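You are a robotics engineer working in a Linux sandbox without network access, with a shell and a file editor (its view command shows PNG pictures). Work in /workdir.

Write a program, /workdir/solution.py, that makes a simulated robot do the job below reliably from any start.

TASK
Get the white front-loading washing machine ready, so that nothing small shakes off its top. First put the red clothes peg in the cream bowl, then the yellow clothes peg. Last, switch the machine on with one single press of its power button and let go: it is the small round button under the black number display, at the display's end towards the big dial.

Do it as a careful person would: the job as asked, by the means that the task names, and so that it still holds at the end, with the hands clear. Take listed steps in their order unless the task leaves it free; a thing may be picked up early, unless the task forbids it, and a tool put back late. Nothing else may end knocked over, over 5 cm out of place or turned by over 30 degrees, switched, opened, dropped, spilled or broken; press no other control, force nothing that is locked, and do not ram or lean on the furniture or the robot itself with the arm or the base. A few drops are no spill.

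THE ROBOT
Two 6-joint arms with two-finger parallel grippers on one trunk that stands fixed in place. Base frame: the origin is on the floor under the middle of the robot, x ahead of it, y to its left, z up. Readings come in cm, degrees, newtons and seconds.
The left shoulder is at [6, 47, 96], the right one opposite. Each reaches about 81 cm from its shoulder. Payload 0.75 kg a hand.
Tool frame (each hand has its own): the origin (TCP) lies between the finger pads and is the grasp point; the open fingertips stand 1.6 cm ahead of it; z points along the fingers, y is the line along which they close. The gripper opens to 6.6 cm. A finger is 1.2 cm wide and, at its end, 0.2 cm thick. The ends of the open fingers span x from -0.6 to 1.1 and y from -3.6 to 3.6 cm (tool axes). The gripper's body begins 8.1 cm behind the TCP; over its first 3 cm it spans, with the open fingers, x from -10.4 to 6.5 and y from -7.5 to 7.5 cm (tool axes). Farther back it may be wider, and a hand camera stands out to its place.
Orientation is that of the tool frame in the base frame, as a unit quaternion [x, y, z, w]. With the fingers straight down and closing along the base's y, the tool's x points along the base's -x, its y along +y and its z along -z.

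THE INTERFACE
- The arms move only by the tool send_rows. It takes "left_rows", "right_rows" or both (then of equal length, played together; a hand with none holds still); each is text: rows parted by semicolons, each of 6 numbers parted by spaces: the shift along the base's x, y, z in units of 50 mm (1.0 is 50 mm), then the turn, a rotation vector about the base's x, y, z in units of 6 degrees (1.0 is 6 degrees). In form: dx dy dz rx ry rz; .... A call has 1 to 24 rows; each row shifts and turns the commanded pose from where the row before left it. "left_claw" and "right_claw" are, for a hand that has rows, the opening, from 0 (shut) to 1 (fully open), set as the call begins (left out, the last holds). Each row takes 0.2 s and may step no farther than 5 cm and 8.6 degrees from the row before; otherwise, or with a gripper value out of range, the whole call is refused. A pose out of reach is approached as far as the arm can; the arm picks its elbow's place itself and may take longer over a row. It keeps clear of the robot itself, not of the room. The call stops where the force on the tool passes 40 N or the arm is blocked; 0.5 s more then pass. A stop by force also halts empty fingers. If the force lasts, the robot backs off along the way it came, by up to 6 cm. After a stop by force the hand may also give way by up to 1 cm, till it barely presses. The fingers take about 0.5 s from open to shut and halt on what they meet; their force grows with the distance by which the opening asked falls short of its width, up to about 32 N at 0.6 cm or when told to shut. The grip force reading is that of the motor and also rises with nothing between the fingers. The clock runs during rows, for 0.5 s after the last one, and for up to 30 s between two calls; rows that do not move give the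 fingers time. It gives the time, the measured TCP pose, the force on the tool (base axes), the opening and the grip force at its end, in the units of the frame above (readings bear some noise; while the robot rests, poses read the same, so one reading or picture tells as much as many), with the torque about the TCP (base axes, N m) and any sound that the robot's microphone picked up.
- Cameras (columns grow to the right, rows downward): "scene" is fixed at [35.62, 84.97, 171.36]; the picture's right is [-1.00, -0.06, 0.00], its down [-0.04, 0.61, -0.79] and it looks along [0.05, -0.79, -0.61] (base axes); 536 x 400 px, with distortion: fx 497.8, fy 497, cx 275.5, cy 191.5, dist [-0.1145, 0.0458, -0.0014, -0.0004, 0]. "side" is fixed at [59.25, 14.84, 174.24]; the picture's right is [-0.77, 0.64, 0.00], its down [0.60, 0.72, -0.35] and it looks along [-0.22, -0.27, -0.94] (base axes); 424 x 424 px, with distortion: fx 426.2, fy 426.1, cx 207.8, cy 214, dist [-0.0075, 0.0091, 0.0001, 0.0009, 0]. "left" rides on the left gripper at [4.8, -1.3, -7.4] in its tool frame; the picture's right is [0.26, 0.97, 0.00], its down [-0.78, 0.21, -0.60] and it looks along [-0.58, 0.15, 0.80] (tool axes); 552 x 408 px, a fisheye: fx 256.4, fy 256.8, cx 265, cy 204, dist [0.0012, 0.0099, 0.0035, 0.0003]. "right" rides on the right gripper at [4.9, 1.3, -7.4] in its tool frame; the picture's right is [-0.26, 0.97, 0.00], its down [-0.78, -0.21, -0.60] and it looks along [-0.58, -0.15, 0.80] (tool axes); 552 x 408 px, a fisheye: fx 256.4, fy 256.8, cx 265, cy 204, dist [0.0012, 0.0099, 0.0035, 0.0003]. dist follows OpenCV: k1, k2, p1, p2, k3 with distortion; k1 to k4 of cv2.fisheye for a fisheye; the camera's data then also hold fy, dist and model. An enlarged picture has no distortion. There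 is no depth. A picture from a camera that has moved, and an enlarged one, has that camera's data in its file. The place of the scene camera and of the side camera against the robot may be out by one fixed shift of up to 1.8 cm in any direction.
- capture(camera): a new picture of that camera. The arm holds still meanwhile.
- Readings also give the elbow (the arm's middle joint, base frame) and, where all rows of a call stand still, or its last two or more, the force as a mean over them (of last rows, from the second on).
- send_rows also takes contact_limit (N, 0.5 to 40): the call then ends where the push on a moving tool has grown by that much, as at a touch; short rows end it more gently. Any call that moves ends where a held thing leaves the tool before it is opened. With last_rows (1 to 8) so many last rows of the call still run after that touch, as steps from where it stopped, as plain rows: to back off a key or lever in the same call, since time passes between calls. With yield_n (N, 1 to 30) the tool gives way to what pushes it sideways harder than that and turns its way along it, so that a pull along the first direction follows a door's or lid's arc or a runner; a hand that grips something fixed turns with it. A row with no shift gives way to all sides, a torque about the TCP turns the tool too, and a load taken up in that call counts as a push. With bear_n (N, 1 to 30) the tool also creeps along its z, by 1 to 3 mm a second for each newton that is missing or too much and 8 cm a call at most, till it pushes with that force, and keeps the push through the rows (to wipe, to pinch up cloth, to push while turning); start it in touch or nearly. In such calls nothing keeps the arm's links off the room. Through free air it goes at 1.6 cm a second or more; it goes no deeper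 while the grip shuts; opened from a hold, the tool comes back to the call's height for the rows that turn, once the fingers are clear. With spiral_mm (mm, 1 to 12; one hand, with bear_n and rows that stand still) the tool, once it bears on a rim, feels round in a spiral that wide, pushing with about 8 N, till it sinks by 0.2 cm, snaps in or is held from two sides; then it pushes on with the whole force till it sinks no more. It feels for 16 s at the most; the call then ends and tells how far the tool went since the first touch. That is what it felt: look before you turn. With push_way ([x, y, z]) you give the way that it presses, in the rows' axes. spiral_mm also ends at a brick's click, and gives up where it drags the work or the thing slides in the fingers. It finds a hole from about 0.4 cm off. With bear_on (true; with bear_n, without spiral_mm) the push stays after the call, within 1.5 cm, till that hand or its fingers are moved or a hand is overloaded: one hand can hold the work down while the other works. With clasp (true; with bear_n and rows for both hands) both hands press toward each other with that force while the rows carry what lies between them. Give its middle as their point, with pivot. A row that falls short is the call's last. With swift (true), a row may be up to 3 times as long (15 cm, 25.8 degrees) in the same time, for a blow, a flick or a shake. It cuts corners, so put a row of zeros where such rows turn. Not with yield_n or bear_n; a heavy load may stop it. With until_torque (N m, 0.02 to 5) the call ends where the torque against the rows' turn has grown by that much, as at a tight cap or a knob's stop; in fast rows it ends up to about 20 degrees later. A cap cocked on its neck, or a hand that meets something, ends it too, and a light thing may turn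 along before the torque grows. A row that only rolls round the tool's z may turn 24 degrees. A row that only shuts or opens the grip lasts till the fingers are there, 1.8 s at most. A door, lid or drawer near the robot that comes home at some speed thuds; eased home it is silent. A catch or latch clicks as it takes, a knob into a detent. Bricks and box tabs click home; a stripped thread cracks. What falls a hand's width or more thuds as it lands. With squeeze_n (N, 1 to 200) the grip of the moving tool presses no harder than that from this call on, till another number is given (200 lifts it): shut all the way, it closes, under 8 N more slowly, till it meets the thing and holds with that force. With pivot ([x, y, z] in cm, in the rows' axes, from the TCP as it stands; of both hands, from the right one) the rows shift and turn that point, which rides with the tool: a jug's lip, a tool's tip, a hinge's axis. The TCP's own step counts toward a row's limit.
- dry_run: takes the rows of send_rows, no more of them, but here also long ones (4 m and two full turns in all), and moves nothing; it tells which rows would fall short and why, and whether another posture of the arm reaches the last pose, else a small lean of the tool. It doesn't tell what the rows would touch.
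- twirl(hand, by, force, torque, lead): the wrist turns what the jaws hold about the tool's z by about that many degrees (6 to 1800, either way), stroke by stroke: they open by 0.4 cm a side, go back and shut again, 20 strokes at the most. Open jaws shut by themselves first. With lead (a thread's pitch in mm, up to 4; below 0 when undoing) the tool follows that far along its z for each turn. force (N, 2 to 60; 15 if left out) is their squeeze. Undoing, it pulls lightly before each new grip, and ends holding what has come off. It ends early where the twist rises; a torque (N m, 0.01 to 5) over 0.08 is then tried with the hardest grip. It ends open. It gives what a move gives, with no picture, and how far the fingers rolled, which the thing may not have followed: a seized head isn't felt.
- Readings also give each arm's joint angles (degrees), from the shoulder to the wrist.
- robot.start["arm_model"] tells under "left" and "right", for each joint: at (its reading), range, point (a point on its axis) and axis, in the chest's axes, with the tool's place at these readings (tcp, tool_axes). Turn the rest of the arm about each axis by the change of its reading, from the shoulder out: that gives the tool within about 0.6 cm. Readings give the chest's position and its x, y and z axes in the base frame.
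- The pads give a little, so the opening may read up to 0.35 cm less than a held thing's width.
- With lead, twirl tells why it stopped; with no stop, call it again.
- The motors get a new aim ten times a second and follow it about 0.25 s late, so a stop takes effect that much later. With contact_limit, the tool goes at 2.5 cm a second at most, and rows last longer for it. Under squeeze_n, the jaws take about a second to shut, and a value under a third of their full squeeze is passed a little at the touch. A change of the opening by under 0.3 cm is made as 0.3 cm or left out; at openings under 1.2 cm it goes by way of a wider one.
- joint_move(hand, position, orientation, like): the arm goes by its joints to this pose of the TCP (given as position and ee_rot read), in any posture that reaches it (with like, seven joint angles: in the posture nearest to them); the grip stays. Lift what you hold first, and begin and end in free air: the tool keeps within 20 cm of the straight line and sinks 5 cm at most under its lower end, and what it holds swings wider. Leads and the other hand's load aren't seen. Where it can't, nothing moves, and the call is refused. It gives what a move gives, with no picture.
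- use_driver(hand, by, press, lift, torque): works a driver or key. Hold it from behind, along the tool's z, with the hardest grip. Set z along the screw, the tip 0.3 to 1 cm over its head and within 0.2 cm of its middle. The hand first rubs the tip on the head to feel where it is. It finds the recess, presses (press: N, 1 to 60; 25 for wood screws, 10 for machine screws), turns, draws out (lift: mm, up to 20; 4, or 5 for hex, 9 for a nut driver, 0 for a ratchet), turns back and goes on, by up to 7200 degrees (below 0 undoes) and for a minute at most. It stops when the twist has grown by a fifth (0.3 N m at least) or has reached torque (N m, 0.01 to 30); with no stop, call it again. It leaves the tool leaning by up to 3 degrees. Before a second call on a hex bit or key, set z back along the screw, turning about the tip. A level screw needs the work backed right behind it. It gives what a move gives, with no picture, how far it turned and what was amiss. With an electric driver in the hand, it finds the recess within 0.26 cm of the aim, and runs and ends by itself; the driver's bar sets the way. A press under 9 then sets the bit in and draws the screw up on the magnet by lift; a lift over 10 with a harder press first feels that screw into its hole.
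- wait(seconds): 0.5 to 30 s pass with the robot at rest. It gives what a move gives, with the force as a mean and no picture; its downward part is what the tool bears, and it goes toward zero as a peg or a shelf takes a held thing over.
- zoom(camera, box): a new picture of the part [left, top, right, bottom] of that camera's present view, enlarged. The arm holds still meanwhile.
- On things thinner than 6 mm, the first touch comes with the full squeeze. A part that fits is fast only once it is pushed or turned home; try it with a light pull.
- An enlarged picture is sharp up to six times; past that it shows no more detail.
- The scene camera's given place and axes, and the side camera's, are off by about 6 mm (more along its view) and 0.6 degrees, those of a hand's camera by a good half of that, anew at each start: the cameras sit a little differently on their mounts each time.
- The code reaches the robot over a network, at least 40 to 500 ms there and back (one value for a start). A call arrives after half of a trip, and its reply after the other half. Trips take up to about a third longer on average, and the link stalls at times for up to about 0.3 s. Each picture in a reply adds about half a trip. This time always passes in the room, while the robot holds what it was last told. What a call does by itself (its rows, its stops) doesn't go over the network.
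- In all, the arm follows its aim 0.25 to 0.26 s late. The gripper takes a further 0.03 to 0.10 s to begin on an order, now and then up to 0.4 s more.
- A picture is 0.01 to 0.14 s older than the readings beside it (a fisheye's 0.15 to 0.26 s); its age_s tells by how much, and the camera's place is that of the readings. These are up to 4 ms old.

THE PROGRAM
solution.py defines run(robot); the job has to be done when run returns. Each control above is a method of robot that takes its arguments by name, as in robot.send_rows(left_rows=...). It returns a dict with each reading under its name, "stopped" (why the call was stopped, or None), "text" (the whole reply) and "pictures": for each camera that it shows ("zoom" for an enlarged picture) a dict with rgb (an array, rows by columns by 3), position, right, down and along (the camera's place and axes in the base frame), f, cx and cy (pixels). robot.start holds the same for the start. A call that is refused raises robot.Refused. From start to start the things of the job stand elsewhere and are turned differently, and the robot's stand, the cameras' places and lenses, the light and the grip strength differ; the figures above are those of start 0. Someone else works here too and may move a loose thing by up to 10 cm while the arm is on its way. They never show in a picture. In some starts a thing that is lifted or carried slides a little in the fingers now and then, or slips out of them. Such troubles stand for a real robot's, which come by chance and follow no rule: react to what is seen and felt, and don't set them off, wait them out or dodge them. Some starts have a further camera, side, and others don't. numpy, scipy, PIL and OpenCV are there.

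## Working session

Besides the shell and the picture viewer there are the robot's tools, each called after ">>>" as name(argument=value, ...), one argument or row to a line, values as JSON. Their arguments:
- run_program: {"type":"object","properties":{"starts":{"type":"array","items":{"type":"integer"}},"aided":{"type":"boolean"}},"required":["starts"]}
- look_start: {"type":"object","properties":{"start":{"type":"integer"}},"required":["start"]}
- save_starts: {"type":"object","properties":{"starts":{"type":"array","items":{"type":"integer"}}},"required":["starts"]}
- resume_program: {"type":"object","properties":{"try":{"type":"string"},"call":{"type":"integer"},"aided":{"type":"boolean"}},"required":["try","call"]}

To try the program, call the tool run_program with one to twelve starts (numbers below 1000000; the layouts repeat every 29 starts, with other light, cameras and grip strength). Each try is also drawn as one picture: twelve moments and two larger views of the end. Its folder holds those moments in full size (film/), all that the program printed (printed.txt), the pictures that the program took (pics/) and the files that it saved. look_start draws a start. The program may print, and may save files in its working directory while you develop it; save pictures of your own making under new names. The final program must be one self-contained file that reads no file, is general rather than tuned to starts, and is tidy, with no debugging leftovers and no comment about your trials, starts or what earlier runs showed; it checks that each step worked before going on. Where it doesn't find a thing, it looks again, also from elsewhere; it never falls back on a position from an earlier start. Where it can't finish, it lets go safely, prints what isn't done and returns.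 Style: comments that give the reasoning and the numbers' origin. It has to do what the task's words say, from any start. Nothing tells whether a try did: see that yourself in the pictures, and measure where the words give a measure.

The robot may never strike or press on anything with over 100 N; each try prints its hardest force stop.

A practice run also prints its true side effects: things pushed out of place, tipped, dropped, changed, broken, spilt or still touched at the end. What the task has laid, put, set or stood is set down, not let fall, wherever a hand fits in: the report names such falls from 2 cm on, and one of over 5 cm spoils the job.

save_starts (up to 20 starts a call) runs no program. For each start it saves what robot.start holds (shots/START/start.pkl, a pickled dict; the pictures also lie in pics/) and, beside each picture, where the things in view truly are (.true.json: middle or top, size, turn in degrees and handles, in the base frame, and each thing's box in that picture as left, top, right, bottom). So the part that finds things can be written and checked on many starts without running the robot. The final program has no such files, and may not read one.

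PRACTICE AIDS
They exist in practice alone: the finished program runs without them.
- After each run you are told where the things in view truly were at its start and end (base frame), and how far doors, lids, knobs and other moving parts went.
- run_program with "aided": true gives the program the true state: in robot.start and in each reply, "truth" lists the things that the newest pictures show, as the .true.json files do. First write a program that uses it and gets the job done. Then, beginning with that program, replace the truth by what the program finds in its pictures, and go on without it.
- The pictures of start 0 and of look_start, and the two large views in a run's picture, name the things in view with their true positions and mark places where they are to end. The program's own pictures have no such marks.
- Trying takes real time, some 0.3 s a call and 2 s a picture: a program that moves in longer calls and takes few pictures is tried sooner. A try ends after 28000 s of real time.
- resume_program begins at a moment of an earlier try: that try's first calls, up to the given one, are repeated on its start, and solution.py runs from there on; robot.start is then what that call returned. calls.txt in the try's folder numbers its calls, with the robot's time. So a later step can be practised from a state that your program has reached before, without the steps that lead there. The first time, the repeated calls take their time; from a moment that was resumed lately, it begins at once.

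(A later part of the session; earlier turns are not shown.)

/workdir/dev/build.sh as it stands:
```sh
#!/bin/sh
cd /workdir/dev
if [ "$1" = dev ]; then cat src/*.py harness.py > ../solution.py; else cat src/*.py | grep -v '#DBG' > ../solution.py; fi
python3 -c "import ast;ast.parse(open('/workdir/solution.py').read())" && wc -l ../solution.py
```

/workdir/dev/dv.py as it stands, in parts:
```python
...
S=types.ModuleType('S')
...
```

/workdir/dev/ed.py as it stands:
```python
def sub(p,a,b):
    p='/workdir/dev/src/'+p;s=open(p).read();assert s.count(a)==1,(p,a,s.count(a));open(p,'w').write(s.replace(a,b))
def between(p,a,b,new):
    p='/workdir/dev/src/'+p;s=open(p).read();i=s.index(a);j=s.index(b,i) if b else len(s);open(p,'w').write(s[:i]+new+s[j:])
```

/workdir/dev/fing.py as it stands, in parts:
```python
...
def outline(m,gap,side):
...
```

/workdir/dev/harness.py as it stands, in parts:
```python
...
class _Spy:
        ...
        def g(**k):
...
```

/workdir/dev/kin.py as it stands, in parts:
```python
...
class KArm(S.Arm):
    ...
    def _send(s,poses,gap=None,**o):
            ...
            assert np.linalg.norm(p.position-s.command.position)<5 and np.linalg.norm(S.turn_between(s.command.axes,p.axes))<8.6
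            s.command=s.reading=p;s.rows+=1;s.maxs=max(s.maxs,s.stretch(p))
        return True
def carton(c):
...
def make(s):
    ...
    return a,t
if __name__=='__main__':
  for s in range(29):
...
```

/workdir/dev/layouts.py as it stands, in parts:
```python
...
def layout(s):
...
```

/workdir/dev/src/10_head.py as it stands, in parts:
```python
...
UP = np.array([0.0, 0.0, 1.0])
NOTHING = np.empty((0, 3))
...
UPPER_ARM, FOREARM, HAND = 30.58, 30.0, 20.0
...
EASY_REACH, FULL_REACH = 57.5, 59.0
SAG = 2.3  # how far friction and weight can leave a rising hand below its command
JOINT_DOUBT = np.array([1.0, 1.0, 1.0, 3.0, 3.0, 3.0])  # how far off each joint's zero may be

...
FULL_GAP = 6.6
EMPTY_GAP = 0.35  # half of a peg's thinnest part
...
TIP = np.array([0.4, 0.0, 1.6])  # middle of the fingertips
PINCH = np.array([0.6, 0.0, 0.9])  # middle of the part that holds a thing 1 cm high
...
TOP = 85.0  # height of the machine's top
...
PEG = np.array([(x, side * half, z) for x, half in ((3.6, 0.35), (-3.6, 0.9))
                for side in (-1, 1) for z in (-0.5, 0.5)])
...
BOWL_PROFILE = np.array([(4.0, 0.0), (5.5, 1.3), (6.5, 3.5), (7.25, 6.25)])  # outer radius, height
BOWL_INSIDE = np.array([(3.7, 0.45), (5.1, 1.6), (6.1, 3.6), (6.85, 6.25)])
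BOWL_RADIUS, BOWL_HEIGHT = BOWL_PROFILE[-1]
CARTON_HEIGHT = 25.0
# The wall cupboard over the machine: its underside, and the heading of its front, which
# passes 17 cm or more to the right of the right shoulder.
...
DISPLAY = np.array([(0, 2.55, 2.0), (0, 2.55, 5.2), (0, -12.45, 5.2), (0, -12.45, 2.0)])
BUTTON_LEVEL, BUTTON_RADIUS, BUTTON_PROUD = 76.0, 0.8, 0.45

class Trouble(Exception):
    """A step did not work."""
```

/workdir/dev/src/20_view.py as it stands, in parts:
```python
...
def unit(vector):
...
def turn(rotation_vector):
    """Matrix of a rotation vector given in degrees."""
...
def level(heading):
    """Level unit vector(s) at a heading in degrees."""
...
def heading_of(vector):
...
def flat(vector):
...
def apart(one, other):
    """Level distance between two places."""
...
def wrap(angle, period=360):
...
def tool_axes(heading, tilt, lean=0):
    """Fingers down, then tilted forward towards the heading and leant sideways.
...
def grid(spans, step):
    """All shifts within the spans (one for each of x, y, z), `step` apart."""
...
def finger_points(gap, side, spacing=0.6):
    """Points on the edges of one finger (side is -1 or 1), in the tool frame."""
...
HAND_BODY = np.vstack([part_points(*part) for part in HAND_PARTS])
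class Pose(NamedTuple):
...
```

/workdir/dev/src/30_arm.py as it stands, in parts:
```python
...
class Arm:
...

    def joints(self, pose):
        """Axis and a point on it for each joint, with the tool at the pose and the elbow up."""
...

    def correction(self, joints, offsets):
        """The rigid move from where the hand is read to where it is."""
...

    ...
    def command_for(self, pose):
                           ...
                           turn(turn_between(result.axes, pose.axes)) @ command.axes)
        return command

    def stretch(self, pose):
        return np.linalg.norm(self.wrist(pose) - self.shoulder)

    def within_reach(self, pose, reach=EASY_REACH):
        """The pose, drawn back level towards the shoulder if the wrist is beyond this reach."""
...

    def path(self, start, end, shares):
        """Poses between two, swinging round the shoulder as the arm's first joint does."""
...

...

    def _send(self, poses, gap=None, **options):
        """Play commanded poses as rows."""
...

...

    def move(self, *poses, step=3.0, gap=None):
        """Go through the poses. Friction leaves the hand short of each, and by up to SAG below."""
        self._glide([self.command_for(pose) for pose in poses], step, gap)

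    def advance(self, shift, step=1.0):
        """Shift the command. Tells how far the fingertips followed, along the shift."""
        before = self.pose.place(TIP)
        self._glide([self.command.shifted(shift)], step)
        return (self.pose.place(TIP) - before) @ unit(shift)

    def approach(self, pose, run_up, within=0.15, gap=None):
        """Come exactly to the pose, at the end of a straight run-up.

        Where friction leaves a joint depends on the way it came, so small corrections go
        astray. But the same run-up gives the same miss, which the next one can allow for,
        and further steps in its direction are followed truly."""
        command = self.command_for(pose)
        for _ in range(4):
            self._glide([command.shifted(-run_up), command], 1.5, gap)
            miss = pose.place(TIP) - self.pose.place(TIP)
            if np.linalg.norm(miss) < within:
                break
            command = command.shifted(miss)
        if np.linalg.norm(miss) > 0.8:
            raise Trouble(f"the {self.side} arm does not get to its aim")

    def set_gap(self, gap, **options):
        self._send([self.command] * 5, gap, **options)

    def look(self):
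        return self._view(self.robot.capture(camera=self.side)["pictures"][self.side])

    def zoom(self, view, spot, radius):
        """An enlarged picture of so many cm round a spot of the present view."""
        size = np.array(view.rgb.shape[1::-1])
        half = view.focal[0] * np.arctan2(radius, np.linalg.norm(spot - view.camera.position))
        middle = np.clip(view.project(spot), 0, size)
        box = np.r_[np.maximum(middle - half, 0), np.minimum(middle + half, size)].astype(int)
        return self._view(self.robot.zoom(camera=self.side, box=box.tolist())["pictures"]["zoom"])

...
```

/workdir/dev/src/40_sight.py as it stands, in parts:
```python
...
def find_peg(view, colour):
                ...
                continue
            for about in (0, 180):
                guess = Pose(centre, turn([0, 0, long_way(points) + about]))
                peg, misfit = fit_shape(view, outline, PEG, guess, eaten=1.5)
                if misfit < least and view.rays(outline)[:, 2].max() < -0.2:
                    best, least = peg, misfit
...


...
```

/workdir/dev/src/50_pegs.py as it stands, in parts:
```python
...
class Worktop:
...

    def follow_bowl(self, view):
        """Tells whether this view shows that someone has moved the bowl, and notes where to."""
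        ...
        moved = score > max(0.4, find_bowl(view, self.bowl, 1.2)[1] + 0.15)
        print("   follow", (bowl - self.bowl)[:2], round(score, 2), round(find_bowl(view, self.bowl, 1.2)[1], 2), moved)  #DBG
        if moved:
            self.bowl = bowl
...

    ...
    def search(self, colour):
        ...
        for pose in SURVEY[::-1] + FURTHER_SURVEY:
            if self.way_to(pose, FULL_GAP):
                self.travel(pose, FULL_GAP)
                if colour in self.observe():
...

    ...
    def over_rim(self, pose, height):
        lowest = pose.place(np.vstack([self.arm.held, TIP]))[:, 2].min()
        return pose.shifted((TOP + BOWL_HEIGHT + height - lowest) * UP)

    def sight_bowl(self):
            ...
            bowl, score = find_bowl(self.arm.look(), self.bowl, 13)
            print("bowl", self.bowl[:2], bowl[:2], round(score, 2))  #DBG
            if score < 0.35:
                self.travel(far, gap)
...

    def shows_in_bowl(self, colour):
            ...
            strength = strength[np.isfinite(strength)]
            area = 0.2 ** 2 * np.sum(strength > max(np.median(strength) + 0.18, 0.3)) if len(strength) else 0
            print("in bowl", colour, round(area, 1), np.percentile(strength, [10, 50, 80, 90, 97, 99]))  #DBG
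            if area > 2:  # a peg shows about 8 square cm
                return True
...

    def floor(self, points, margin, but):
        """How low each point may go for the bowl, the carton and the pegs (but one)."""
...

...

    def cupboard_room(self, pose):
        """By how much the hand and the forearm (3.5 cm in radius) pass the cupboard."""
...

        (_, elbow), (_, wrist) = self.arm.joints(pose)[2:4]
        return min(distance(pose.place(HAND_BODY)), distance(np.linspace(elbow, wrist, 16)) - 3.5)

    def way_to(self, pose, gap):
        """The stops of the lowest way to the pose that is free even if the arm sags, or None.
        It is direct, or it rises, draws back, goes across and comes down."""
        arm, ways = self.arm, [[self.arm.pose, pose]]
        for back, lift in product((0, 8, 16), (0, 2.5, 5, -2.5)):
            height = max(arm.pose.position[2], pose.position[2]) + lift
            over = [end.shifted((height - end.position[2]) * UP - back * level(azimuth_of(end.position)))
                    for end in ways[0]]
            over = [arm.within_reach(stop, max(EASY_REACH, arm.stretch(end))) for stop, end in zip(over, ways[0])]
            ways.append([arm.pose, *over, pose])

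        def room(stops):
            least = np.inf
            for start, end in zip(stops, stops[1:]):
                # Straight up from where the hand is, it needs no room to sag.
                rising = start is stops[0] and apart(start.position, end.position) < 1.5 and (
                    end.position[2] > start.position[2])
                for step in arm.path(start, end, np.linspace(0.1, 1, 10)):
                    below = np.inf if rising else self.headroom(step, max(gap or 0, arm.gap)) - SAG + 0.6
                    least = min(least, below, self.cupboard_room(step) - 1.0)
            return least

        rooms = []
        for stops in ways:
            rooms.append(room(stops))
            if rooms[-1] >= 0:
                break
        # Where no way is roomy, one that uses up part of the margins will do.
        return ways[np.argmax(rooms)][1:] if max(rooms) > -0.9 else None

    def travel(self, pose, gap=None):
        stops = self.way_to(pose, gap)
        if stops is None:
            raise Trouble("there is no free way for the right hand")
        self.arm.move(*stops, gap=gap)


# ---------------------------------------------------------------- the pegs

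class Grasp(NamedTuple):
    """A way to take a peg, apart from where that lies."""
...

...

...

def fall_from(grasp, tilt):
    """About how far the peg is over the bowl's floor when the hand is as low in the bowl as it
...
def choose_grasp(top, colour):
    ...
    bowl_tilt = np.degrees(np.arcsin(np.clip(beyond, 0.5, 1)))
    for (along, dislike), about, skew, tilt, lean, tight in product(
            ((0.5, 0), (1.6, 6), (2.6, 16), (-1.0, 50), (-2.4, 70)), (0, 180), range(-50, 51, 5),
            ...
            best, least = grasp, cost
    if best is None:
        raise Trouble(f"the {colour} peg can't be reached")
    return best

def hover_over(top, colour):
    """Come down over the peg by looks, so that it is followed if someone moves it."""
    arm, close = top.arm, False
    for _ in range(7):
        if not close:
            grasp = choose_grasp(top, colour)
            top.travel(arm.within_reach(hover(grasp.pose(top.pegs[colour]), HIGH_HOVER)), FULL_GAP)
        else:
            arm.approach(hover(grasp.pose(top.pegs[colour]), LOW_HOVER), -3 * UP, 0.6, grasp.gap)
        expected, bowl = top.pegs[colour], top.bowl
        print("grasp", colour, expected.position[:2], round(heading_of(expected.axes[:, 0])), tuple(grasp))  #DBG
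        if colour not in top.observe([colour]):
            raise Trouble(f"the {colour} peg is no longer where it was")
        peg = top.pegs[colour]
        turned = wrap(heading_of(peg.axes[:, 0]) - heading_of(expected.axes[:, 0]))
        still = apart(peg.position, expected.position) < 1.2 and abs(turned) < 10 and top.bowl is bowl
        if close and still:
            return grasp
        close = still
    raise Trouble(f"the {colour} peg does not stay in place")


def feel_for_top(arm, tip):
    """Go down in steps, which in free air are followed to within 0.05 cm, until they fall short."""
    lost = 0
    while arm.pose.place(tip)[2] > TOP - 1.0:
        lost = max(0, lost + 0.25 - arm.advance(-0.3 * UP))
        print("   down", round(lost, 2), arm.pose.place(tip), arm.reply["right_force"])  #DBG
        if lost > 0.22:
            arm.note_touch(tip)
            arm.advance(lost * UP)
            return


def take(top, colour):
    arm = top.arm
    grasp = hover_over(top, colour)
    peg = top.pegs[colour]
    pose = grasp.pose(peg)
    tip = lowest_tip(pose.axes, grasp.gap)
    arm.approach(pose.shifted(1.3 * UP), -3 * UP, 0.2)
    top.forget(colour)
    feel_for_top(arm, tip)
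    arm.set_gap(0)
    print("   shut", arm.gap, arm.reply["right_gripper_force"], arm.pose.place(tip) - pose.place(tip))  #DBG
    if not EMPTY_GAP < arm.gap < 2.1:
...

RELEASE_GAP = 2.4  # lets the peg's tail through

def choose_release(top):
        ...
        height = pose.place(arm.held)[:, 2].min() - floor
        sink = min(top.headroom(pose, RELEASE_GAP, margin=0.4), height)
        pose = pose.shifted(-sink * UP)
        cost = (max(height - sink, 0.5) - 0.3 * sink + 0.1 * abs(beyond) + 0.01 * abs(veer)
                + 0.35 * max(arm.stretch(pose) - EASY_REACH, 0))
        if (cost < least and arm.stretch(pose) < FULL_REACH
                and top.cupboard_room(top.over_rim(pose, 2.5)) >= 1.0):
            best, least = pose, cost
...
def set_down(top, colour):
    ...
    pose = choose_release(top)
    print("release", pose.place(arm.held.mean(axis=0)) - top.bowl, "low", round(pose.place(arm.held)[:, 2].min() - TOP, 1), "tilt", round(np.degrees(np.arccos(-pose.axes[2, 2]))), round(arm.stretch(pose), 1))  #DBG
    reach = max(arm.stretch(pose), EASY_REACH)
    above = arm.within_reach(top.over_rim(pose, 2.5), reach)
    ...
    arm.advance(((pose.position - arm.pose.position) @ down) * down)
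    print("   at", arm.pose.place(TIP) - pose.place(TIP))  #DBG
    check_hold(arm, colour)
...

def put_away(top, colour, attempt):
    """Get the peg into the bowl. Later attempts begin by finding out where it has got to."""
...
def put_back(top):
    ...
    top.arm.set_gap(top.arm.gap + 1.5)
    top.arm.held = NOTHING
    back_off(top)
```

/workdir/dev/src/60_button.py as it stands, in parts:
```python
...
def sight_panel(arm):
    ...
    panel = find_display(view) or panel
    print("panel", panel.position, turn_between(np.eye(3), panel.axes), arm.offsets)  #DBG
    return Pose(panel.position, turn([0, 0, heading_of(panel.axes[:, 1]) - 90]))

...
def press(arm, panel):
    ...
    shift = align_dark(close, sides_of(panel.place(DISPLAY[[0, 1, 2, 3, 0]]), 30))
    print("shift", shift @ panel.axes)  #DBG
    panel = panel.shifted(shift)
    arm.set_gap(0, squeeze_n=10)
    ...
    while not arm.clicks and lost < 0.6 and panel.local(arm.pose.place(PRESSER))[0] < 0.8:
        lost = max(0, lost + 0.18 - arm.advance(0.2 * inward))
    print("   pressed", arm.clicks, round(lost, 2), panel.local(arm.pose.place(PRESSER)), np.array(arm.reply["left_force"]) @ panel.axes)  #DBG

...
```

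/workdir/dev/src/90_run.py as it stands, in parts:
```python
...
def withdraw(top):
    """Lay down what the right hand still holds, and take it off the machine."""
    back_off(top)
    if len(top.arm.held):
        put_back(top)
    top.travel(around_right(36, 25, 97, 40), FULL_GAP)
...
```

```bash
cd /workdir/dev; cp -r src /tmp/src_017; cat > /tmp/e.py <<'E'
import sys; sys.path.insert(0,'/workdir/dev')
from ed import *
sub('10_head.py','''SAG = 2.3  # how far friction and weight can leave a rising hand below its command
''','')
sub('10_head.py','''BOWL_RADIUS, BOWL_HEIGHT = BOWL_PROFILE[-1]
''','''BOWL_RADIUS, BOWL_HEIGHT = BOWL_PROFILE[-1]
RIM_LEVEL = TOP + BOWL_HEIGHT
''')
sub('10_head.py','''BUTTON_LEVEL, BUTTON_RADIUS, BUTTON_PROUD = 76.0, 0.8, 0.45''','''BUTTON_LEVEL = 76.0''')

sub('30_arm.py','''    def path(self, start, end, shares):''','''    def outline(self, pose, gap):
        """Points on the hand and on what it holds."""
        return pose.place(np.vstack([HAND_BODY, finger_points(gap, -1), finger_points(gap, 1), self.held]))

    def lowest(self, pose):
        return self.outline(pose, self.gap)[:, 2].min()

    def sag(self, pose):
        """How far friction and weight leave the hand below its command while the shoulder lifts
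        the arm. It was measured as 2.3 cm at 52 cm from the shoulder, and 4 cm at 72."""
        return 0.085 * max(apart(pose.position, self.shoulder) - 25, 10)

    def path(self, start, end, shares):''')
sub('30_arm.py','''    def _send(self, poses, gap=None, **options):''','''    def course(self, stops):
        """Where the hand will be, about every 2 cm, when it is sent through these poses.
        The sag builds up while the elbow rises, as it also does when the hand draws back."""
        last, sag = self.true_pose(self.command), self.command.position[2] - self.reading.position[2]
        for stop in stops:
            count = 2 + int(np.linalg.norm(stop.position - last.position) / 2)
            for pose in self.path(last, stop, np.arange(1, count + 1) / count):
                rise = 2.5 * (self.elbow(pose) - self.elbow(last)) + 0.5 * (pose.position - last.position)
                last, sag = pose, np.clip(sag + rise[2], 0.8, self.sag(pose))
                yield pose.shifted(-sag * UP)

    def _send(self, poses, gap=None, **options):''')
between('30_arm.py','''    def joints(self, pose):''','''    def correction(''','''    def elbow(self, pose):
        """The elbow is up, in the upright plane through the shoulder and the wrist."""
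        along = unit(self.wrist(pose) - self.shoulder)
        span = min(self.stretch(pose), UPPER_ARM + FOREARM - 0.05)
        ahead = (span ** 2 + UPPER_ARM ** 2 - FOREARM ** 2) / (2 * span)
        return self.shoulder + ahead * along + np.sqrt(UPPER_ARM ** 2 - ahead ** 2) * unit(UP - along[2] * along)

    def stretch(self, pose):
        return np.linalg.norm(self.wrist(pose) - self.shoulder)

    def joints(self, pose):
        """Axis and a point on it for each joint, with the tool at the pose."""
        elbow, wrist = self.elbow(pose), self.wrist(pose)
        across = unit(np.cross(UP, wrist - self.shoulder))
        forearm, fingers = unit(wrist - elbow), pose.axes[:, 2]
        return [(UP, self.shoulder), (across, self.shoulder), (across, elbow),
                (forearm, wrist), (unit(np.cross(forearm, fingers)), wrist), (fingers, wrist)]

''')
sub('30_arm.py','''        return command

    def stretch(self, pose):
        return np.linalg.norm(self.wrist(pose) - self.shoulder)

''','''        return command

''')
between('30_arm.py','''    def move(self, *poses''','''    def set_gap(''','''    def move(self, *poses, step=3.0, gap=None):
        """Go through the poses. Friction leaves the hand a little short of each, and sagging."""
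        self._glide([self.command_for(pose) for pose in poses], step, gap)

    def rise_to(self, height):
        """Lift the hand and its load to this height, if they are over 1 cm lower. The arm swings
        up about the shoulder as a whole, which does not stretch it further."""
        lack = height - self.lowest(self.pose)
        if lack > 1:
            slack = self.sag(self.pose) - (self.command.position[2] - self.reading.position[2])
            angle = np.degrees((lack + max(slack, 0)) / apart(self.pose.position, self.shoulder))
            swing = turn(-angle * self.joints(self.command)[1][0])
            self._glide([Pose(self.shoulder, swing).carry(self.command.shifted(-self.shoulder))], 1.5)

    def advance(self, shift, step=1.0):
        """Shift the command. Tells how the fingertips moved."""
        before = self.pose.place(TIP)
        self._glide([self.command.shifted(shift)], step)
        return self.pose.place(TIP) - before

    def approach(self, pose, run_up, within=0.15, gap=None):
        """Come exactly onto the line of a straight run-up to the pose, and along it to its end.

        Where friction leaves a joint depends on the way it came, so small corrections go
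        astray. But the same run-up gives the same miss, which the next one can allow for,
        and further steps in its direction are followed truly. Going a little too far is let
        pass, since taking it back would put slack into the joints."""
        command, way = self.command_for(pose), unit(run_up)
        for _ in range(4):
            self._glide([command.shifted(-run_up), command], 1.5, gap)
            miss = pose.place(TIP) - self.pose.place(TIP)
            miss -= np.clip(miss @ way, -0.7, 0) * way
            if np.linalg.norm(miss) < within:
                break
            command = command.shifted(miss)
        if np.linalg.norm(miss) > 0.8:
            raise Trouble(f"the {self.side} arm does not get to its aim")

''')
sub('60_button.py','''lost + 0.18 - arm.advance(0.2 * inward))''','''lost + 0.18 - arm.advance(0.2 * inward) @ inward)''')

sub('40_sight.py','''            for about in (0, 180):
                guess = Pose(centre, turn([0, 0, long_way(points) + about]))
                peg, misfit = fit_shape(view, outline, PEG, guess, eaten=1.5)
''','''            for about, roll in product((0, 180), (0, 90)):  # one that has fallen may lie on its back
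                guess = Pose(centre, turn([0, 0, long_way(points) + about]) @ turn([roll, 0, 0]))
                peg, misfit = fit_shape(view, outline, PEG, guess, eaten=1.5)
                misfit += 0.05 * bool(roll)
''')

P='50_pegs.py'
sub(P,'''        print("   follow", (bowl - self.bowl)[:2], round(score, 2), round(find_bowl(view, self.bowl, 1.2)[1], 2), moved)  #DBG
''','''        if moved: print("   follow", (bowl - self.bowl)[:2], round(score, 2), round(find_bowl(view, self.bowl, 1.2)[1], 2))  #DBG
''')
sub(P,'''    def follow_bowl(self, view):''','''    def shows_in_place(self, colour):
        """Whether the last view has the peg's colour at its known place, though it may be partly hidden."""
        view = self.views[-1]
        pixels = view.project(self.pegs[colour].place(grid([3.2, 0.4, 0], 0.2)))
        return np.mean(view.sample(colourfulness(view, colour), pixels) > 0.33) > 0.35

    def follow_bowl(self, view):''')
sub(P,'''        lowest = pose.place(np.vstack([self.arm.held, TIP]))[:, 2].min()
        return pose.shifted((TOP + BOWL_HEIGHT + height - lowest) * UP)
''','''        return pose.shifted((RIM_LEVEL + height - self.arm.lowest(pose)) * UP)
''')
sub(P,'''            print("bowl", self.bowl[:2], bowl[:2], round(score, 2))  #DBG
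''','''            if score < 0.5 or apart(bowl, self.bowl) > 2.5: print("bowl", self.bowl[:2], bowl[:2], round(score, 2))  #DBG
''')
sub(P,'''max(np.median(strength) + 0.18, 0.3)) if len(strength) else 0
            print("in bowl", colour, round(area, 1), np.percentile(strength, [10, 50, 80, 90, 97, 99]))  #DBG
''','''max(np.median(strength) + 0.14, 0.3)) if len(strength) else 0
            print("in", colour[0], round(area, 1), np.percentile(strength, [50, 85, 97]) if colour == "yellow" else "")  #DBG
''')
between(P,'''    def floor(self, points''','''    def cupboard_room''','''    def carton_room(self, points):
        """How near the points come to the carton, whose place is known to about 1.2 cm."""
        low = points[points[:, 2] < TOP + CARTON_HEIGHT + 2, :2]
        return np.inf if self.carton is None else self.carton.query(low)[0].min(initial=np.inf) - 1.2

    def room_on_top(self, points, but):
        """How near the points come to the carton, the pegs (but one) or the bowl's outside,
        which overhangs its foot."""
        heights = points[:, 2] - TOP
        wall = np.interp(heights, BOWL_PROFILE[:, 1], BOWL_PROFILE[:, 0])
        aside = np.linalg.norm(flat(points - self.bowl), axis=1) - wall
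        rooms = [np.maximum(aside, heights - BOWL_HEIGHT).min(), self.carton_room(points)]
        return min(rooms + [(np.abs(peg.local(points)) - PEG.max(axis=0)).max(axis=1).min()
                            for colour, peg in self.pegs.items() if colour != but])

    def depth_in_bowl(self, points, margin=0.4):
        """How far the points can sink into the bowl and stay this far from its wall and rim."""
        radius = np.linalg.norm(flat(points - self.bowl), axis=1)
        floor = np.interp(radius + margin, *BOWL_INSIDE.T) * (radius < BOWL_RADIUS + margin)
        return np.min(points[:, 2] - TOP - floor) - 0.8 * margin

''')
sub(P,'''        (_, elbow), (_, wrist) = self.arm.joints(pose)[2:4]
        return min(distance(pose.place(HAND_BODY)), distance(np.linspace(elbow, wrist, 16)) - 3.5)
''','''        forearm = np.linspace(self.arm.elbow(pose), self.arm.wrist(pose), 16)
        return min(distance(pose.place(HAND_BODY)), distance(forearm) - 3.5)
''')
between(P,'''    def way_to(self''','''# ---------------------------------------------------------------- the pegs''','''    def way_to(self, pose, gap):
        """The stops of the lowest free way to the pose, or None. It is direct, or it rises,
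        draws back, goes across and comes down. All of it is higher than the bowl's rim,
        since someone may have put the bowl anywhere."""
        arm = self.arm
        ends, ways = [arm.true_pose(arm.command), pose], [[pose]]
        for back, lift in product((0, 8, 16), (0, 2, 4, 6, -2)):
            height = max(end.position[2] for end in ends) + lift
            over = [end.shifted((height - end.position[2]) * UP - back * level(azimuth_of(end.position)))
                    for end in ends]
            ways.append([arm.within_reach(stop, max(EASY_REACH, arm.stretch(end)))
                         for stop, end in zip(over, ends)] + [pose])

        def room(step):
            points = arm.outline(step, max(gap or 0, arm.gap))
            return min(points[:, 2].min() - RIM_LEVEL - 0.8, self.carton_room(points) - 0.6,
                       self.cupboard_room(step) - 2.0)

        rooms, enough = [], min(room(arm.pose) - 0.3, 0)
        for stops in ways:
            rooms.append(min(map(room, arm.course(stops))))
            if rooms[-1] >= enough:
                break
        # Where no way is roomy, one that uses up part of the margins will do.
        return ways[np.argmax(rooms)] if max(rooms) > enough - 0.7 else None

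    def travel(self, pose, gap=None):
        self.arm.rise_to(RIM_LEVEL + 2)
        stops = self.way_to(pose, gap)
        if stops is None:
            raise Trouble("there is no free way for the right hand")
        self.arm.move(*stops, gap=gap)


''')
between(P,'''class Grasp(NamedTuple):''','''def fall_from(''','''LOW_HOVER, HIGH_HOVER = 4.0, 8.5


class Grasp(NamedTuple):
    """A way to take a peg, apart from where that lies."""
    along: float  # from the peg's middle towards its mouth
    twist: float  # the hand's heading less the peg's
    tilt: float
    lean: float
    gap: float
    way_out: np.ndarray  # the hand's shift for each cm of height; it comes in the same way

    def pose(self, peg):
        """With the fingertips on the top."""
        axes = tool_axes(heading_of(peg.axes[:, 0]) + self.twist, self.tilt, self.lean)
        pose = tip_at(peg.position + self.along * peg.axes[:, 0], axes, PINCH)
        return pose.shifted((TOP - pose.place(lowest_tip(axes, self.gap))[2]) * UP)

    def hover(self, peg, height):
        """Above the grasp, and so far back that the peg is in the picture, clear of the fingers."""
        pose = self.pose(peg)
        back = 0.75 * flat(pose.axes[:, 2]) / pose.axes[2, 2]
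        return pose.shifted(height * (UP + back) + LOW_HOVER * flat(self.way_out))


def lowest_tip(axes, gap):
    corners = np.array([(x, side * gap / 2, TIP[2]) for x in (-0.1, 0.89) for side in (-1, 1)])
    return corners[np.argmin(corners @ axes[2])]


''')
between(P,'''    for (along, dislike), about''','''    if best is None:
        raise Trouble(f"the {colour} peg can't''','''    # From under the bowl's overhang, the way out slants away from the bowl.
    slant = np.clip((11 - apart(peg.position, top.bowl)) / 5, 0, 0.7)
    way_out = UP + slant * unit(flat(peg.position - top.bowl))
    for (along, dislike), about, skew, tilt, lean, tight in product(
            ((0.5, 0), (1.6, 6), (2.6, 16), (-1.0, 50), (-2.4, 70)), (0, 180), range(-50, 51, 5),
            range(0, 51, 5), (0, -6, 6, -12, 12), (0, 0.8)):
        veer = wrap(heading_of(peg.axes[:, 0]) + about + skew - azimuth_of(peg.position))
        if abs(veer) < 100:
            grasp = Grasp(along, about + skew, tilt, lean, 3.8 + 0.03 * abs(skew) - tight, way_out)
            cost = (dislike + abs(skew) + 2.5 * abs(lean) + 10 * tight + 0.15 * abs(tilt - 30)
                    + 0.1 * abs(veer) + 14 * max(fall_from(grasp, bowl_tilt) - 0.8, 0))
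            options.append((cost, grasp))
    best, least = None, np.inf
    for cost, grasp in sorted(options, key=lambda option: option[0]):
        if cost >= least:
            break
        pose = grasp.pose(peg)
        stretch = arm.stretch(pose.shifted(LOW_HOVER * way_out))
        cost += 8 * max(stretch - EASY_REACH, 0)
        if cost >= least or stretch > FULL_REACH + 0.3 or pose.place(HAND_BODY)[:, 2].min() < TOP + 0.8:
            continue
        high, low = grasp.hover(peg, HIGH_HOVER), grasp.hover(peg, LOW_HOVER)
        stages = [pose.shifted(height * way_out) for height in (0, 2, LOW_HOVER)] + [low]
        room = min(top.room_on_top(np.vstack([arm.outline(stage, grasp.gap) for stage in stages]), colour),
                   top.room_on_top(arm.outline(high, FULL_GAP), colour) - 0.3)
        cost += 60 * max(0.9 - room, 0)
        if cost < least and room > 0.1 and top.cupboard_room(high) > 1.5:
            best, least = grasp, cost
''')
between(P,'''def hover_over(''','''RELEASE_GAP =''','''def hover_over(top, colour):
    """Come down over the peg by looks, so that it is followed if someone moves it."""
    arm, close = top.arm, False
    for _ in range(7):
        expected, bowl = top.pegs[colour], top.bowl
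        if not close:
            grasp = choose_grasp(top, colour)
            print("grasp", colour[0], expected.position[:2].round(1), round(heading_of(expected.axes[:, 0])), np.r_[grasp[:5]].round(1).tolist(), round(np.linalg.norm(grasp.way_out[:2]), 1))  #DBG
            top.travel(arm.within_reach(grasp.hover(expected, HIGH_HOVER)), FULL_GAP)
        else:
            arm.approach(grasp.hover(expected, LOW_HOVER), -3 * UP, 0.6, grasp.gap)
        if colour not in top.observe([colour]) and not top.shows_in_place(colour):
            raise Trouble(f"the {colour} peg is no longer where it was")
        peg = top.pegs[colour]
        turned = wrap(heading_of(peg.axes[:, 0]) - heading_of(expected.axes[:, 0]))
        still = apart(peg.position, expected.position) < 1.2 and abs(turned) < 10 and top.bowl is bowl
        if close and still:
            return grasp
        close = still
    raise Trouble(f"the {colour} peg does not stay in place")


def feel_for_top(arm, tip, way_out):
    """Go down in steps, which in free air are followed to within 0.05 cm, until they fall short.
    Tells whether they did."""
    lost = 0
    while arm.pose.place(tip)[2] > TOP - 1.0:
        lost = max(0, lost + 0.25 + arm.advance(-0.3 * way_out)[2])
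        if lost > 0.22:
            arm.advance(lost * UP)
            return True
    return False


def take(top, colour):
    arm = top.arm
    grasp = hover_over(top, colour)
    peg = top.pegs[colour]
    pose = grasp.pose(peg)
    tip = lowest_tip(pose.axes, grasp.gap)
    top.forget(colour)
    try:
        arm.approach(pose.shifted(1.3 * grasp.way_out), -3 * grasp.way_out, 0.2)
        touched = feel_for_top(arm, tip, grasp.way_out)
        arm.set_gap(0)
        print("   shut", arm.gap, touched, arm.pose.place(tip) - pose.place(tip))  #DBG
        if not EMPTY_GAP < arm.gap < 2.1:
            arm.set_gap(grasp.gap)
            raise Trouble(f"the fingers missed the {colour} peg")
        if touched:
            arm.note_touch(tip)
        # The shut fingers have turned the peg square to them.
        way = unit(np.cross(arm.pose.axes[:, 1], UP))
        way *= np.sign(way @ peg.axes[:, 0])
        middle = flat(arm.pose.place(PINCH)) - grasp.along * way + (arm.pose.place(tip)[2] + 0.5) * UP
        arm.held = arm.pose.local(Pose(middle, turn([0, 0, heading_of(way)])).place(PEG))
        arm.calibrate()
        top.taken_at = arm.pose
    finally:
        arm.advance(LOW_HOVER * grasp.way_out)
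    arm.rise_to(RIM_LEVEL + 2)
    check_hold(arm, colour)


def check_hold(arm, colour):
    if arm.gap < EMPTY_GAP:
        arm.held = NOTHING
        raise Trouble(f"the {colour} peg slipped out")


''')
sub(P,'''        sink = min(top.headroom(pose, RELEASE_GAP, margin=0.4), height)
''','''        points = arm.outline(pose, RELEASE_GAP)
        sink = min(top.depth_in_bowl(points), height)
''')
sub(P,'''        if (cost < least and arm.stretch(pose) < FULL_REACH
''','''        if (cost < least and arm.stretch(pose) < FULL_REACH and top.carton_room(points) > 0.5
''')
between(P,'''    print("release"''','''    reach = max(''','''    print("release", round(pose.place(arm.held)[:, 2].min() - TOP, 1), "tilt", round(np.degrees(np.arccos(-pose.axes[2, 2]))), round(arm.stretch(pose), 1))  #DBG
''')
between(P,'''    print("   at", ''','''def put_away(''','''    if np.linalg.norm(arm.pose.place(TIP) - pose.place(TIP)) > 0.4: print("   at", arm.pose.place(TIP) - pose.place(TIP))  #DBG
    check_hold(arm, colour)
    arm.set_gap(RELEASE_GAP)
    arm.held = NOTHING


''')
sub(P,'''        top.forget(colour)
        back_off(top)
''','''        top.forget(colour)
        if arm.gap < EMPTY_GAP:
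            arm.held = NOTHING
''')
sub(P,'''    top.arm.held = NOTHING
    back_off(top)
''','''    top.arm.held = NOTHING
''')
sub(P,'''            if self.way_to(pose, FULL_GAP):
''','''            self.arm.rise_to(RIM_LEVEL + 2)
            if self.way_to(pose, FULL_GAP):
''')
sub('90_run.py','''    back_off(top)
    if len(top.arm.held):
''','''    if len(top.arm.held) and top.arm.gap > EMPTY_GAP:
''')
B='60_button.py'
between(B,'''    print("panel"''','''    return Pose(panel''','')
sub(B,'''    print("shift", shift @ panel.axes)  #DBG
''','')
sub(B,''', np.array(arm.reply["left_force"]) @ panel.axes)''',')')
E
python3 /tmp/e.py; grep -n "SAG\|back_off\|headroom\|hover(" src/*.py
```

```text
src/50_pegs.py:231:    def hover(self, peg, height):
src/50_pegs.py:280:        high, low = grasp.hover(peg, HIGH_HOVER), grasp.hover(peg, LOW_HOVER)
src/50_pegs.py:300:            top.travel(arm.within_reach(grasp.hover(expected, HIGH_HOVER)), FULL_GAP)
src/50_pegs.py:302:            arm.approach(grasp.hover(expected, LOW_HOVER), -3 * UP, 0.6, grasp.gap)
```

```bash
cd /workdir/dev; cat > /tmp/e.py <<'E'
import sys; sys.path.insert(0,'/workdir/dev')
from ed import *
sub('50_pegs.py','arm.advance(LOW_HOVER * grasp.way_out)','arm.advance(3 * grasp.way_out)')
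s=open('/workdir/dev/kin.py').read()
s=s[:s.index("if __name__")]+'''
def rehearse(a,t):
    o=f'R{np.linalg.norm((t.bowl-a.shoulder)[:2]):.0f}';t0=time.time();ok=True
    for c in list(t.pegs):
        try:
            st='bowl';t.travel(t.before_bowl(6,42),6.6)
            peg=t.pegs[c];o+=f' | {c[0]} d{S.apart(peg.position,t.bowl):.0f} R{S.apart(peg.position,a.shoulder):.0f}'
            st='grasp';g=S.choose_grasp(t,c);p=g.pose(peg);o+=f' a{g.along} sk{S.wrap(g.twist,180):.0f} t{g.tilt} l{g.lean} g{g.gap:.1f}'
            st='hover';t.travel(a.within_reach(g.hover(peg,S.HIGH_HOVER)),6.6);a.move(p);a.gap=1.0
            way=S.unit(np.cross(p.axes[:,1],S.UP));way*=np.sign(way@peg.axes[:,0])
            a.held=p.local(S.Pose(S.flat(p.place(S.PINCH))-g.along*way+85.5*S.UP,S.turn([0,0,S.heading_of(way)])).place(S.PEG));del t.pegs[c]
            a.advance(3*g.way_out);st='bowl2';t.travel(t.before_bowl(6,42))
            st='rel';r=S.choose_release(t);m=r.place(a.held.mean(0))-t.bowl;o+=f' s{a.stretch(p):.1f} F{r.place(a.held)[:,2].min()-85.45:.1f} s{a.stretch(r):.1f} t{np.degrees(np.arccos(-r.axes[2,2])):.0f}'
            st='above';ab=a.within_reach(t.over_rim(r,2.5),max(a.stretch(r),S.EASY_REACH));t.travel(ab);a.move(r);a.held=S.NOTHING;a.gap=2.4;t.in_bowl.append(c)
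            st='check';t.travel(t.before_bowl(3.5,42),6.6)
        except S.Trouble as e:o+=f' !!{st}: {e}';a.held=S.NOTHING;a.move(S.SURVEY[-1]);ok=False
    try:t.travel(S.around_right(36,25,97,40),6.6)
    except S.Trouble:o+=' !!withdraw';ok=False
    return ok,o+f' ({time.time()-t0:.1f}s)'
if __name__=='__main__':
  for s in range(29):print(s,rehearse(*make(s))[1])
'''
s=s.replace("s.command=s.reading=p;s.rows+=1","""r=p.shifted(-(s.sag(p) if p.position[2]>s.command.position[2] else .3)*S.UP) if np.any(p.position!=s.command.position) else s.reading
            s.command=p;s.reading=r;s.rows+=1""")
open('/workdir/dev/kin.py','w').write(s)
E
python3 /tmp/e.py; python3 kin.py
```

```text
0 R71 | r d22 R50 a0.5 sk0 t30 l0 g3.8 s41.6 F0.9 s58.7 t44 | y d15 R62 a0.5 sk0 t30 l0 g3.8 s54.1 F1.4 s57.6 t48 (1.0s)
1 R76 | r d21 R55 a0.5 sk0 t0 l0 g3.8 s56.2 F2.3 s58.8 t54 | y d19 R67 a0.5 sk0 t35 l0 g3.8 s57.3 F2.7 s58.9 t64 (1.4s)
2 R73 | r d23 R51 a0.5 sk0 t20 l0 g3.8 s50.1 F1.2 s58.7 t54 | y d13 R69 a0.5 sk0 t40 l0 g3.8 s56.0 F2.7 s58.7 t54 (1.1s)
3 R74 | r d24 R51 a0.5 sk0 t20 l0 g3.8 s46.6 F1.2 s58.9 t54 | y d22 R64 a0.5 sk15 t40 l0 g4.2 s56.7 F2.7 s58.9 t54 (1.1s)
4 R68 | r d17 R51 a0.5 sk0 t30 l0 g3.8 s42.4 F0.4 s57.3 t36 | y d11 R67 a0.5 sk-5 t35 l-12 g3.9 s56.1 F1.0 s57.0 t36 (1.7s)
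5 R71 | r d22 R50 a0.5 sk0 t30 l0 g3.8 s40.2 F1.4 s58.1 t48 (0.5s)
6 R72 | r d19 R54 a0.5 sk0 t25 l0 g3.8 s46.5 F1.5 s58.8 t48 | y d19 R63 a0.5 sk5 t30 l0 g3.9 s56.8 F1.4 s58.3 t52 (1.0s)
7 R65 | r d15 R50 a0.5 sk0 t30 l0 g3.8 s49.9 F0.6 s57.4 t28 | y d12 R59 a0.5 sk-5 t50 l0 g3.9 s44.8 F1.0 s55.4 t32 (1.1s)
8 R71 | r d21 R51 a0.5 sk0 t30 l0 g3.8 s42.4 F1.4 s57.9 t48 | y d16 R60 a0.5 sk10 t50 l0 g4.1 s57.0 F1.6 s59.0 t42 (1.1s)
9 R72 | y d15 R69 a0.5 sk-5 t40 l0 g3.9 s56.7 F2.3 s57.8 t54 (0.5s)
10 R73 | r d20 R53 a0.5 sk0 t20 l0 g3.8 s52.9 F1.6 s58.6 t52 | y d18 R65 a0.5 sk-20 t40 l0 g4.4 s57.0 F2.5 s58.8 t50 (1.1s)
11 R71 | r d18 R55 a0.5 sk0 t30 l0 g3.8 s56.4 F0.9 s58.2 t44 | y d14 R68 a0.5 sk-40 t35 l-12 g5.0 s56.4 F1.6 s57.7 t44 (1.7s)
12 R72 | r d23 R49 a0.5 sk0 t25 l0 g3.8 s45.5 F1.2 s58.9 t48 | y d22 R75 a-1.0 sk0 t50 l0 g3.8 s58.8 F2.6 s58.7 t46 (1.2s)
13 R70 | r d20 R51 a0.5 sk0 t30 l0 g3.8 s42.8 F0.9 s57.9 t44 | y d16 R70 a0.5 sk0 t45 l0 g3.8 s56.8 F1.4 s58.8 t40 (1.0s)
14 R71 | r d26 R46 a0.5 sk0 t5 l0 g3.8 s46.7 F0.5 s57.3 t48 | y d23 R51 a0.5 sk0 t30 l0 g3.8 s52.5 F1.4 s58.0 t48 (1.5s)
15 R75 | r d20 R55 a0.5 sk0 t0 l0 g3.8 s56.1 F1.9 s58.8 t54 | y d15 R67 a0.5 sk15 t45 l0 g4.2 s56.7 F3.2 s58.9 t58 (1.0s)
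16 R68 | r d24 R45 a0.5 sk0 t5 l0 g3.8 s45.8 F0.3 s57.4 t36 | y d16 R68 a0.5 sk0 t40 l0 g3.8 s55.6 F1.0 s57.1 t38 (1.3s)
17 R75 | r d21 R57 a0.5 sk0 t5 l0 g3.8 s56.4 F1.9 s59.0 t60 | y d20 R64 a0.5 sk-5 t30 l0 g3.9 s56.9 F2.2 s58.9 t60 (1.1s)
18 R74 | r d20 R55 a0.5 sk0 t15 l0 g3.8 s55.0 F1.6 s58.7 t54 | y d18 R63 a0.5 sk10 t40 l0 g4.1 s56.8 F2.7 s58.7 t54 (1.1s)
19 R68 | r d23 R46 a0.5 sk0 t30 l0 g3.8 s37.5 F0.4 s58.0 t36 | y d13 R73 a1.6 sk-40 t50 l0 g5.0 s57.7 F1.2 s57.3 t32 (1.9s)
20 R72 | r d19 R53 a0.5 sk0 t15 l0 g3.8 s51.2 F1.1 s58.7 t48 | y d14 R73 a1.6 sk-5 t50 l0 g3.9 s56.3 F2.7 s58.7 t40 (1.2s)
21 R66 | r d17 R49 a0.5 sk0 t20 l0 g3.8 s51.5 F0.3 s57.2 t28 | y d14 R68 a0.5 sk0 t50 l0 g3.8 s56.5 F1.1 s54.6 t38 (1.1s)
22 R74 | r d19 R55 a0.5 sk0 t15 l0 g3.8 s52.1 F1.1 s58.8 t56 | y d16 R73 a0.5 sk50 t50 l0 g5.3 s58.3 F3.3 s58.7 t56 (1.3s)
23 R71 | r d25 R47 a0.5 sk0 t30 l0 g3.8 s40.3 F1.4 s57.4 t48 | y d21 R64 a0.5 sk0 t30 l0 g3.8 s55.3 F1.4 s57.2 t48 (1.1s)
24 R75 | r d24 R51 a0.5 sk0 t10 l0 g3.8 s49.6 F1.3 s58.8 t60 | y d18 R66 a0.5 sk5 t35 l0 g3.9 s56.9 F2.6 s58.6 t62 (1.2s)
25 R73 | r d19 R55 a0.5 sk0 t25 l0 g3.8 s47.9 F1.2 s58.9 t50 | y d16 R72 a0.5 sk40 t50 l0 g5.0 s57.1 F3.0 s58.8 t50 (1.2s)
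26 R71 | r d25 R47 a0.5 sk0 t30 l0 g3.8 s43.4 F1.4 s57.4 t48 | y d22 R68 a0.5 sk0 t50 l0 g3.8 s57.4 F1.6 s58.7 t40 (1.1s)
27 R68 | r d22 R46 a0.5 sk0 t30 l0 g3.8 s37.1 F0.4 s57.2 t36 | y d16 R56 a0.5 sk0 t30 l0 g3.8 s48.1 F1.0 s57.3 t34 (1.1s)
28 R63 | r d20 R45 a0.5 sk0 t30 l0 g3.8 s36.9 F0.3 s56.5 t24 | y d14 R55 a0.5 sk0 t30 l0 g3.8 s46.0 F1.0 s55.3 t26 (1.1s)
```

```bash
cd /workdir/dev; cat > kin2.py <<'E'
"""rehearsal with one thing moved at random"""
from kin import *
rng=np.random.default_rng(int(sys.argv[1]));n=0;bad=0
while n<int(sys.argv[2]):
    s=rng.integers(29);a,t=make(s);bt=layout(s)[3]
    if bt is None or len(t.pegs)<2:continue
    what=rng.choice(['bowl','red','yellow']);d=rng.uniform(4,10)*S.level(rng.uniform(0,360))
    if what=='bowl':t.bowl=t.bowl+d;p=t.bowl;m=4
    else:t.pegs[what]=S.Pose(t.pegs[what].position+d,t.pegs[what].axes);p=t.pegs[what].position;m=1.5
    u,v=(p-bt)@lib.U,(p-bt)@lib.V
    if not(0.5+m<u<55-m and -14.5+m<v<45.5-m):continue
    if min(np.linalg.norm((q.place(S.grid([3.6,0,0],.4))-t.bowl)[:,:2],axis=1).min() for q in t.pegs.values())<6.3:continue
    if S.apart(*[q.position for q in t.pegs.values()])<3:continue
    if t.carton is not None and t.carton.query(p[:2])[0]<(7.3 if what=='bowl' else 2):continue
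    n+=1;ok,o=rehearse(a,t)
    if not ok or 'F5' in o or 'F4' in o or 'F6' in o:bad+=1;print(s,what,o.replace('the ','').replace(" peg can't be reached",''))
print(bad,'of',n)
E
python3 kin2.py 1 60 & python3 kin2.py 2 60; wait
```

```text
1 bowl R82 | r d28 R55 a2.6 sk-20 t5 l0 g4.4 !!rel: bowl is out of reach | y d24 R67 a1.6 sk0 t40 l0 g3.8 !!rel: bowl is out of reach (1.9s)
13 yellow R70 | r d20 R51 a0.5 sk0 t30 l0 g3.8 s42.8 F0.9 s57.9 t44 | y d10 R73 !!grasp: yellow (2.2s)
1 bowl R71 !!bowl: there is no free way for right hand !!bowl: there is no free way for right hand (0.4s)
25 bowl R76 | r d25 R55 a1.6 sk0 t5 l0 g3.8 s56.2 F0.9 s58.8 t66 | y d24 R72 a0.5 sk40 t50 l0 g5.0 s57.1 F4.7 s57.7 t62 (1.3s)
20 bowl R80 | r d28 R53 a0.5 sk0 t10 l0 g3.8 s52.2 F3.5 s58.4 t66 | y d11 R73 a0.5 sk0 t50 l0 g3.8 s57.3 F4.9 s58.3 t66 (1.1s)
19 bowl R64 | r d19 R46 a0.5 sk0 t30 l0 g3.8 s37.5 F0.3 s57.2 t24 | y d13 R73 !!grasp: yellow (2.8s)
6 of 60
19 bowl R66 | r d21 R46 a0.5 sk0 t30 l0 g3.8 s37.5 F0.4 s55.6 t36 | y d11 R73 !!grasp: yellow (2.7s)
20 bowl R77 | r d24 R53 a0.5 sk0 t0 l0 g3.8 s54.3 F2.8 s57.7 t58 | y d16 R73 a0.5 sk0 t50 l0 g3.8 s57.3 F4.7 s57.5 t62 (1.2s)
20 bowl R77 | r d24 R53 a0.5 sk0 t0 l0 g3.8 s54.3 F2.8 s58.1 t58 | y d18 R73 a0.5 sk0 t50 l0 g3.8 s57.3 F4.7 s57.6 t60 (1.2s)
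2 bowl R77 | r d26 R51 a1.6 sk0 t5 l0 g3.8 s52.2 F1.4 s57.5 t64 | y d19 R69 a0.5 sk0 t40 l0 g3.8 s56.0 F4.2 s57.5 t60 (1.4s)
13 bowl R79 | r d28 R51 a2.6 sk0 t0 l0 g3.8 s55.6 F0.8 s58.9 t66 | y d18 R70 a0.5 sk0 t45 l0 g3.8 s56.8 F4.3 s58.4 t66 (1.3s)
22 bowl R77 | r d22 R55 a1.6 sk0 t5 l0 g3.8 s56.7 F1.3 s57.6 t62 | y d10 R73 a0.5 sk45 t50 l0 g5.1 s58.9 F4.2 s59.0 t64 (1.4s)
16 bowl R61 | r d19 R45 a0.5 sk0 t5 l0 g3.8 s45.8 F0.3 s56.4 t20 !!above: there is no free way for right hand | y d23 R68 a0.5 sk0 t40 l0 g3.8 s55.6 F0.5 s51.8 t32 (1.9s)
7 of 60
```

```bash
cd /workdir/dev
./build.sh dev
```

```text
1257 ../solution.py
```

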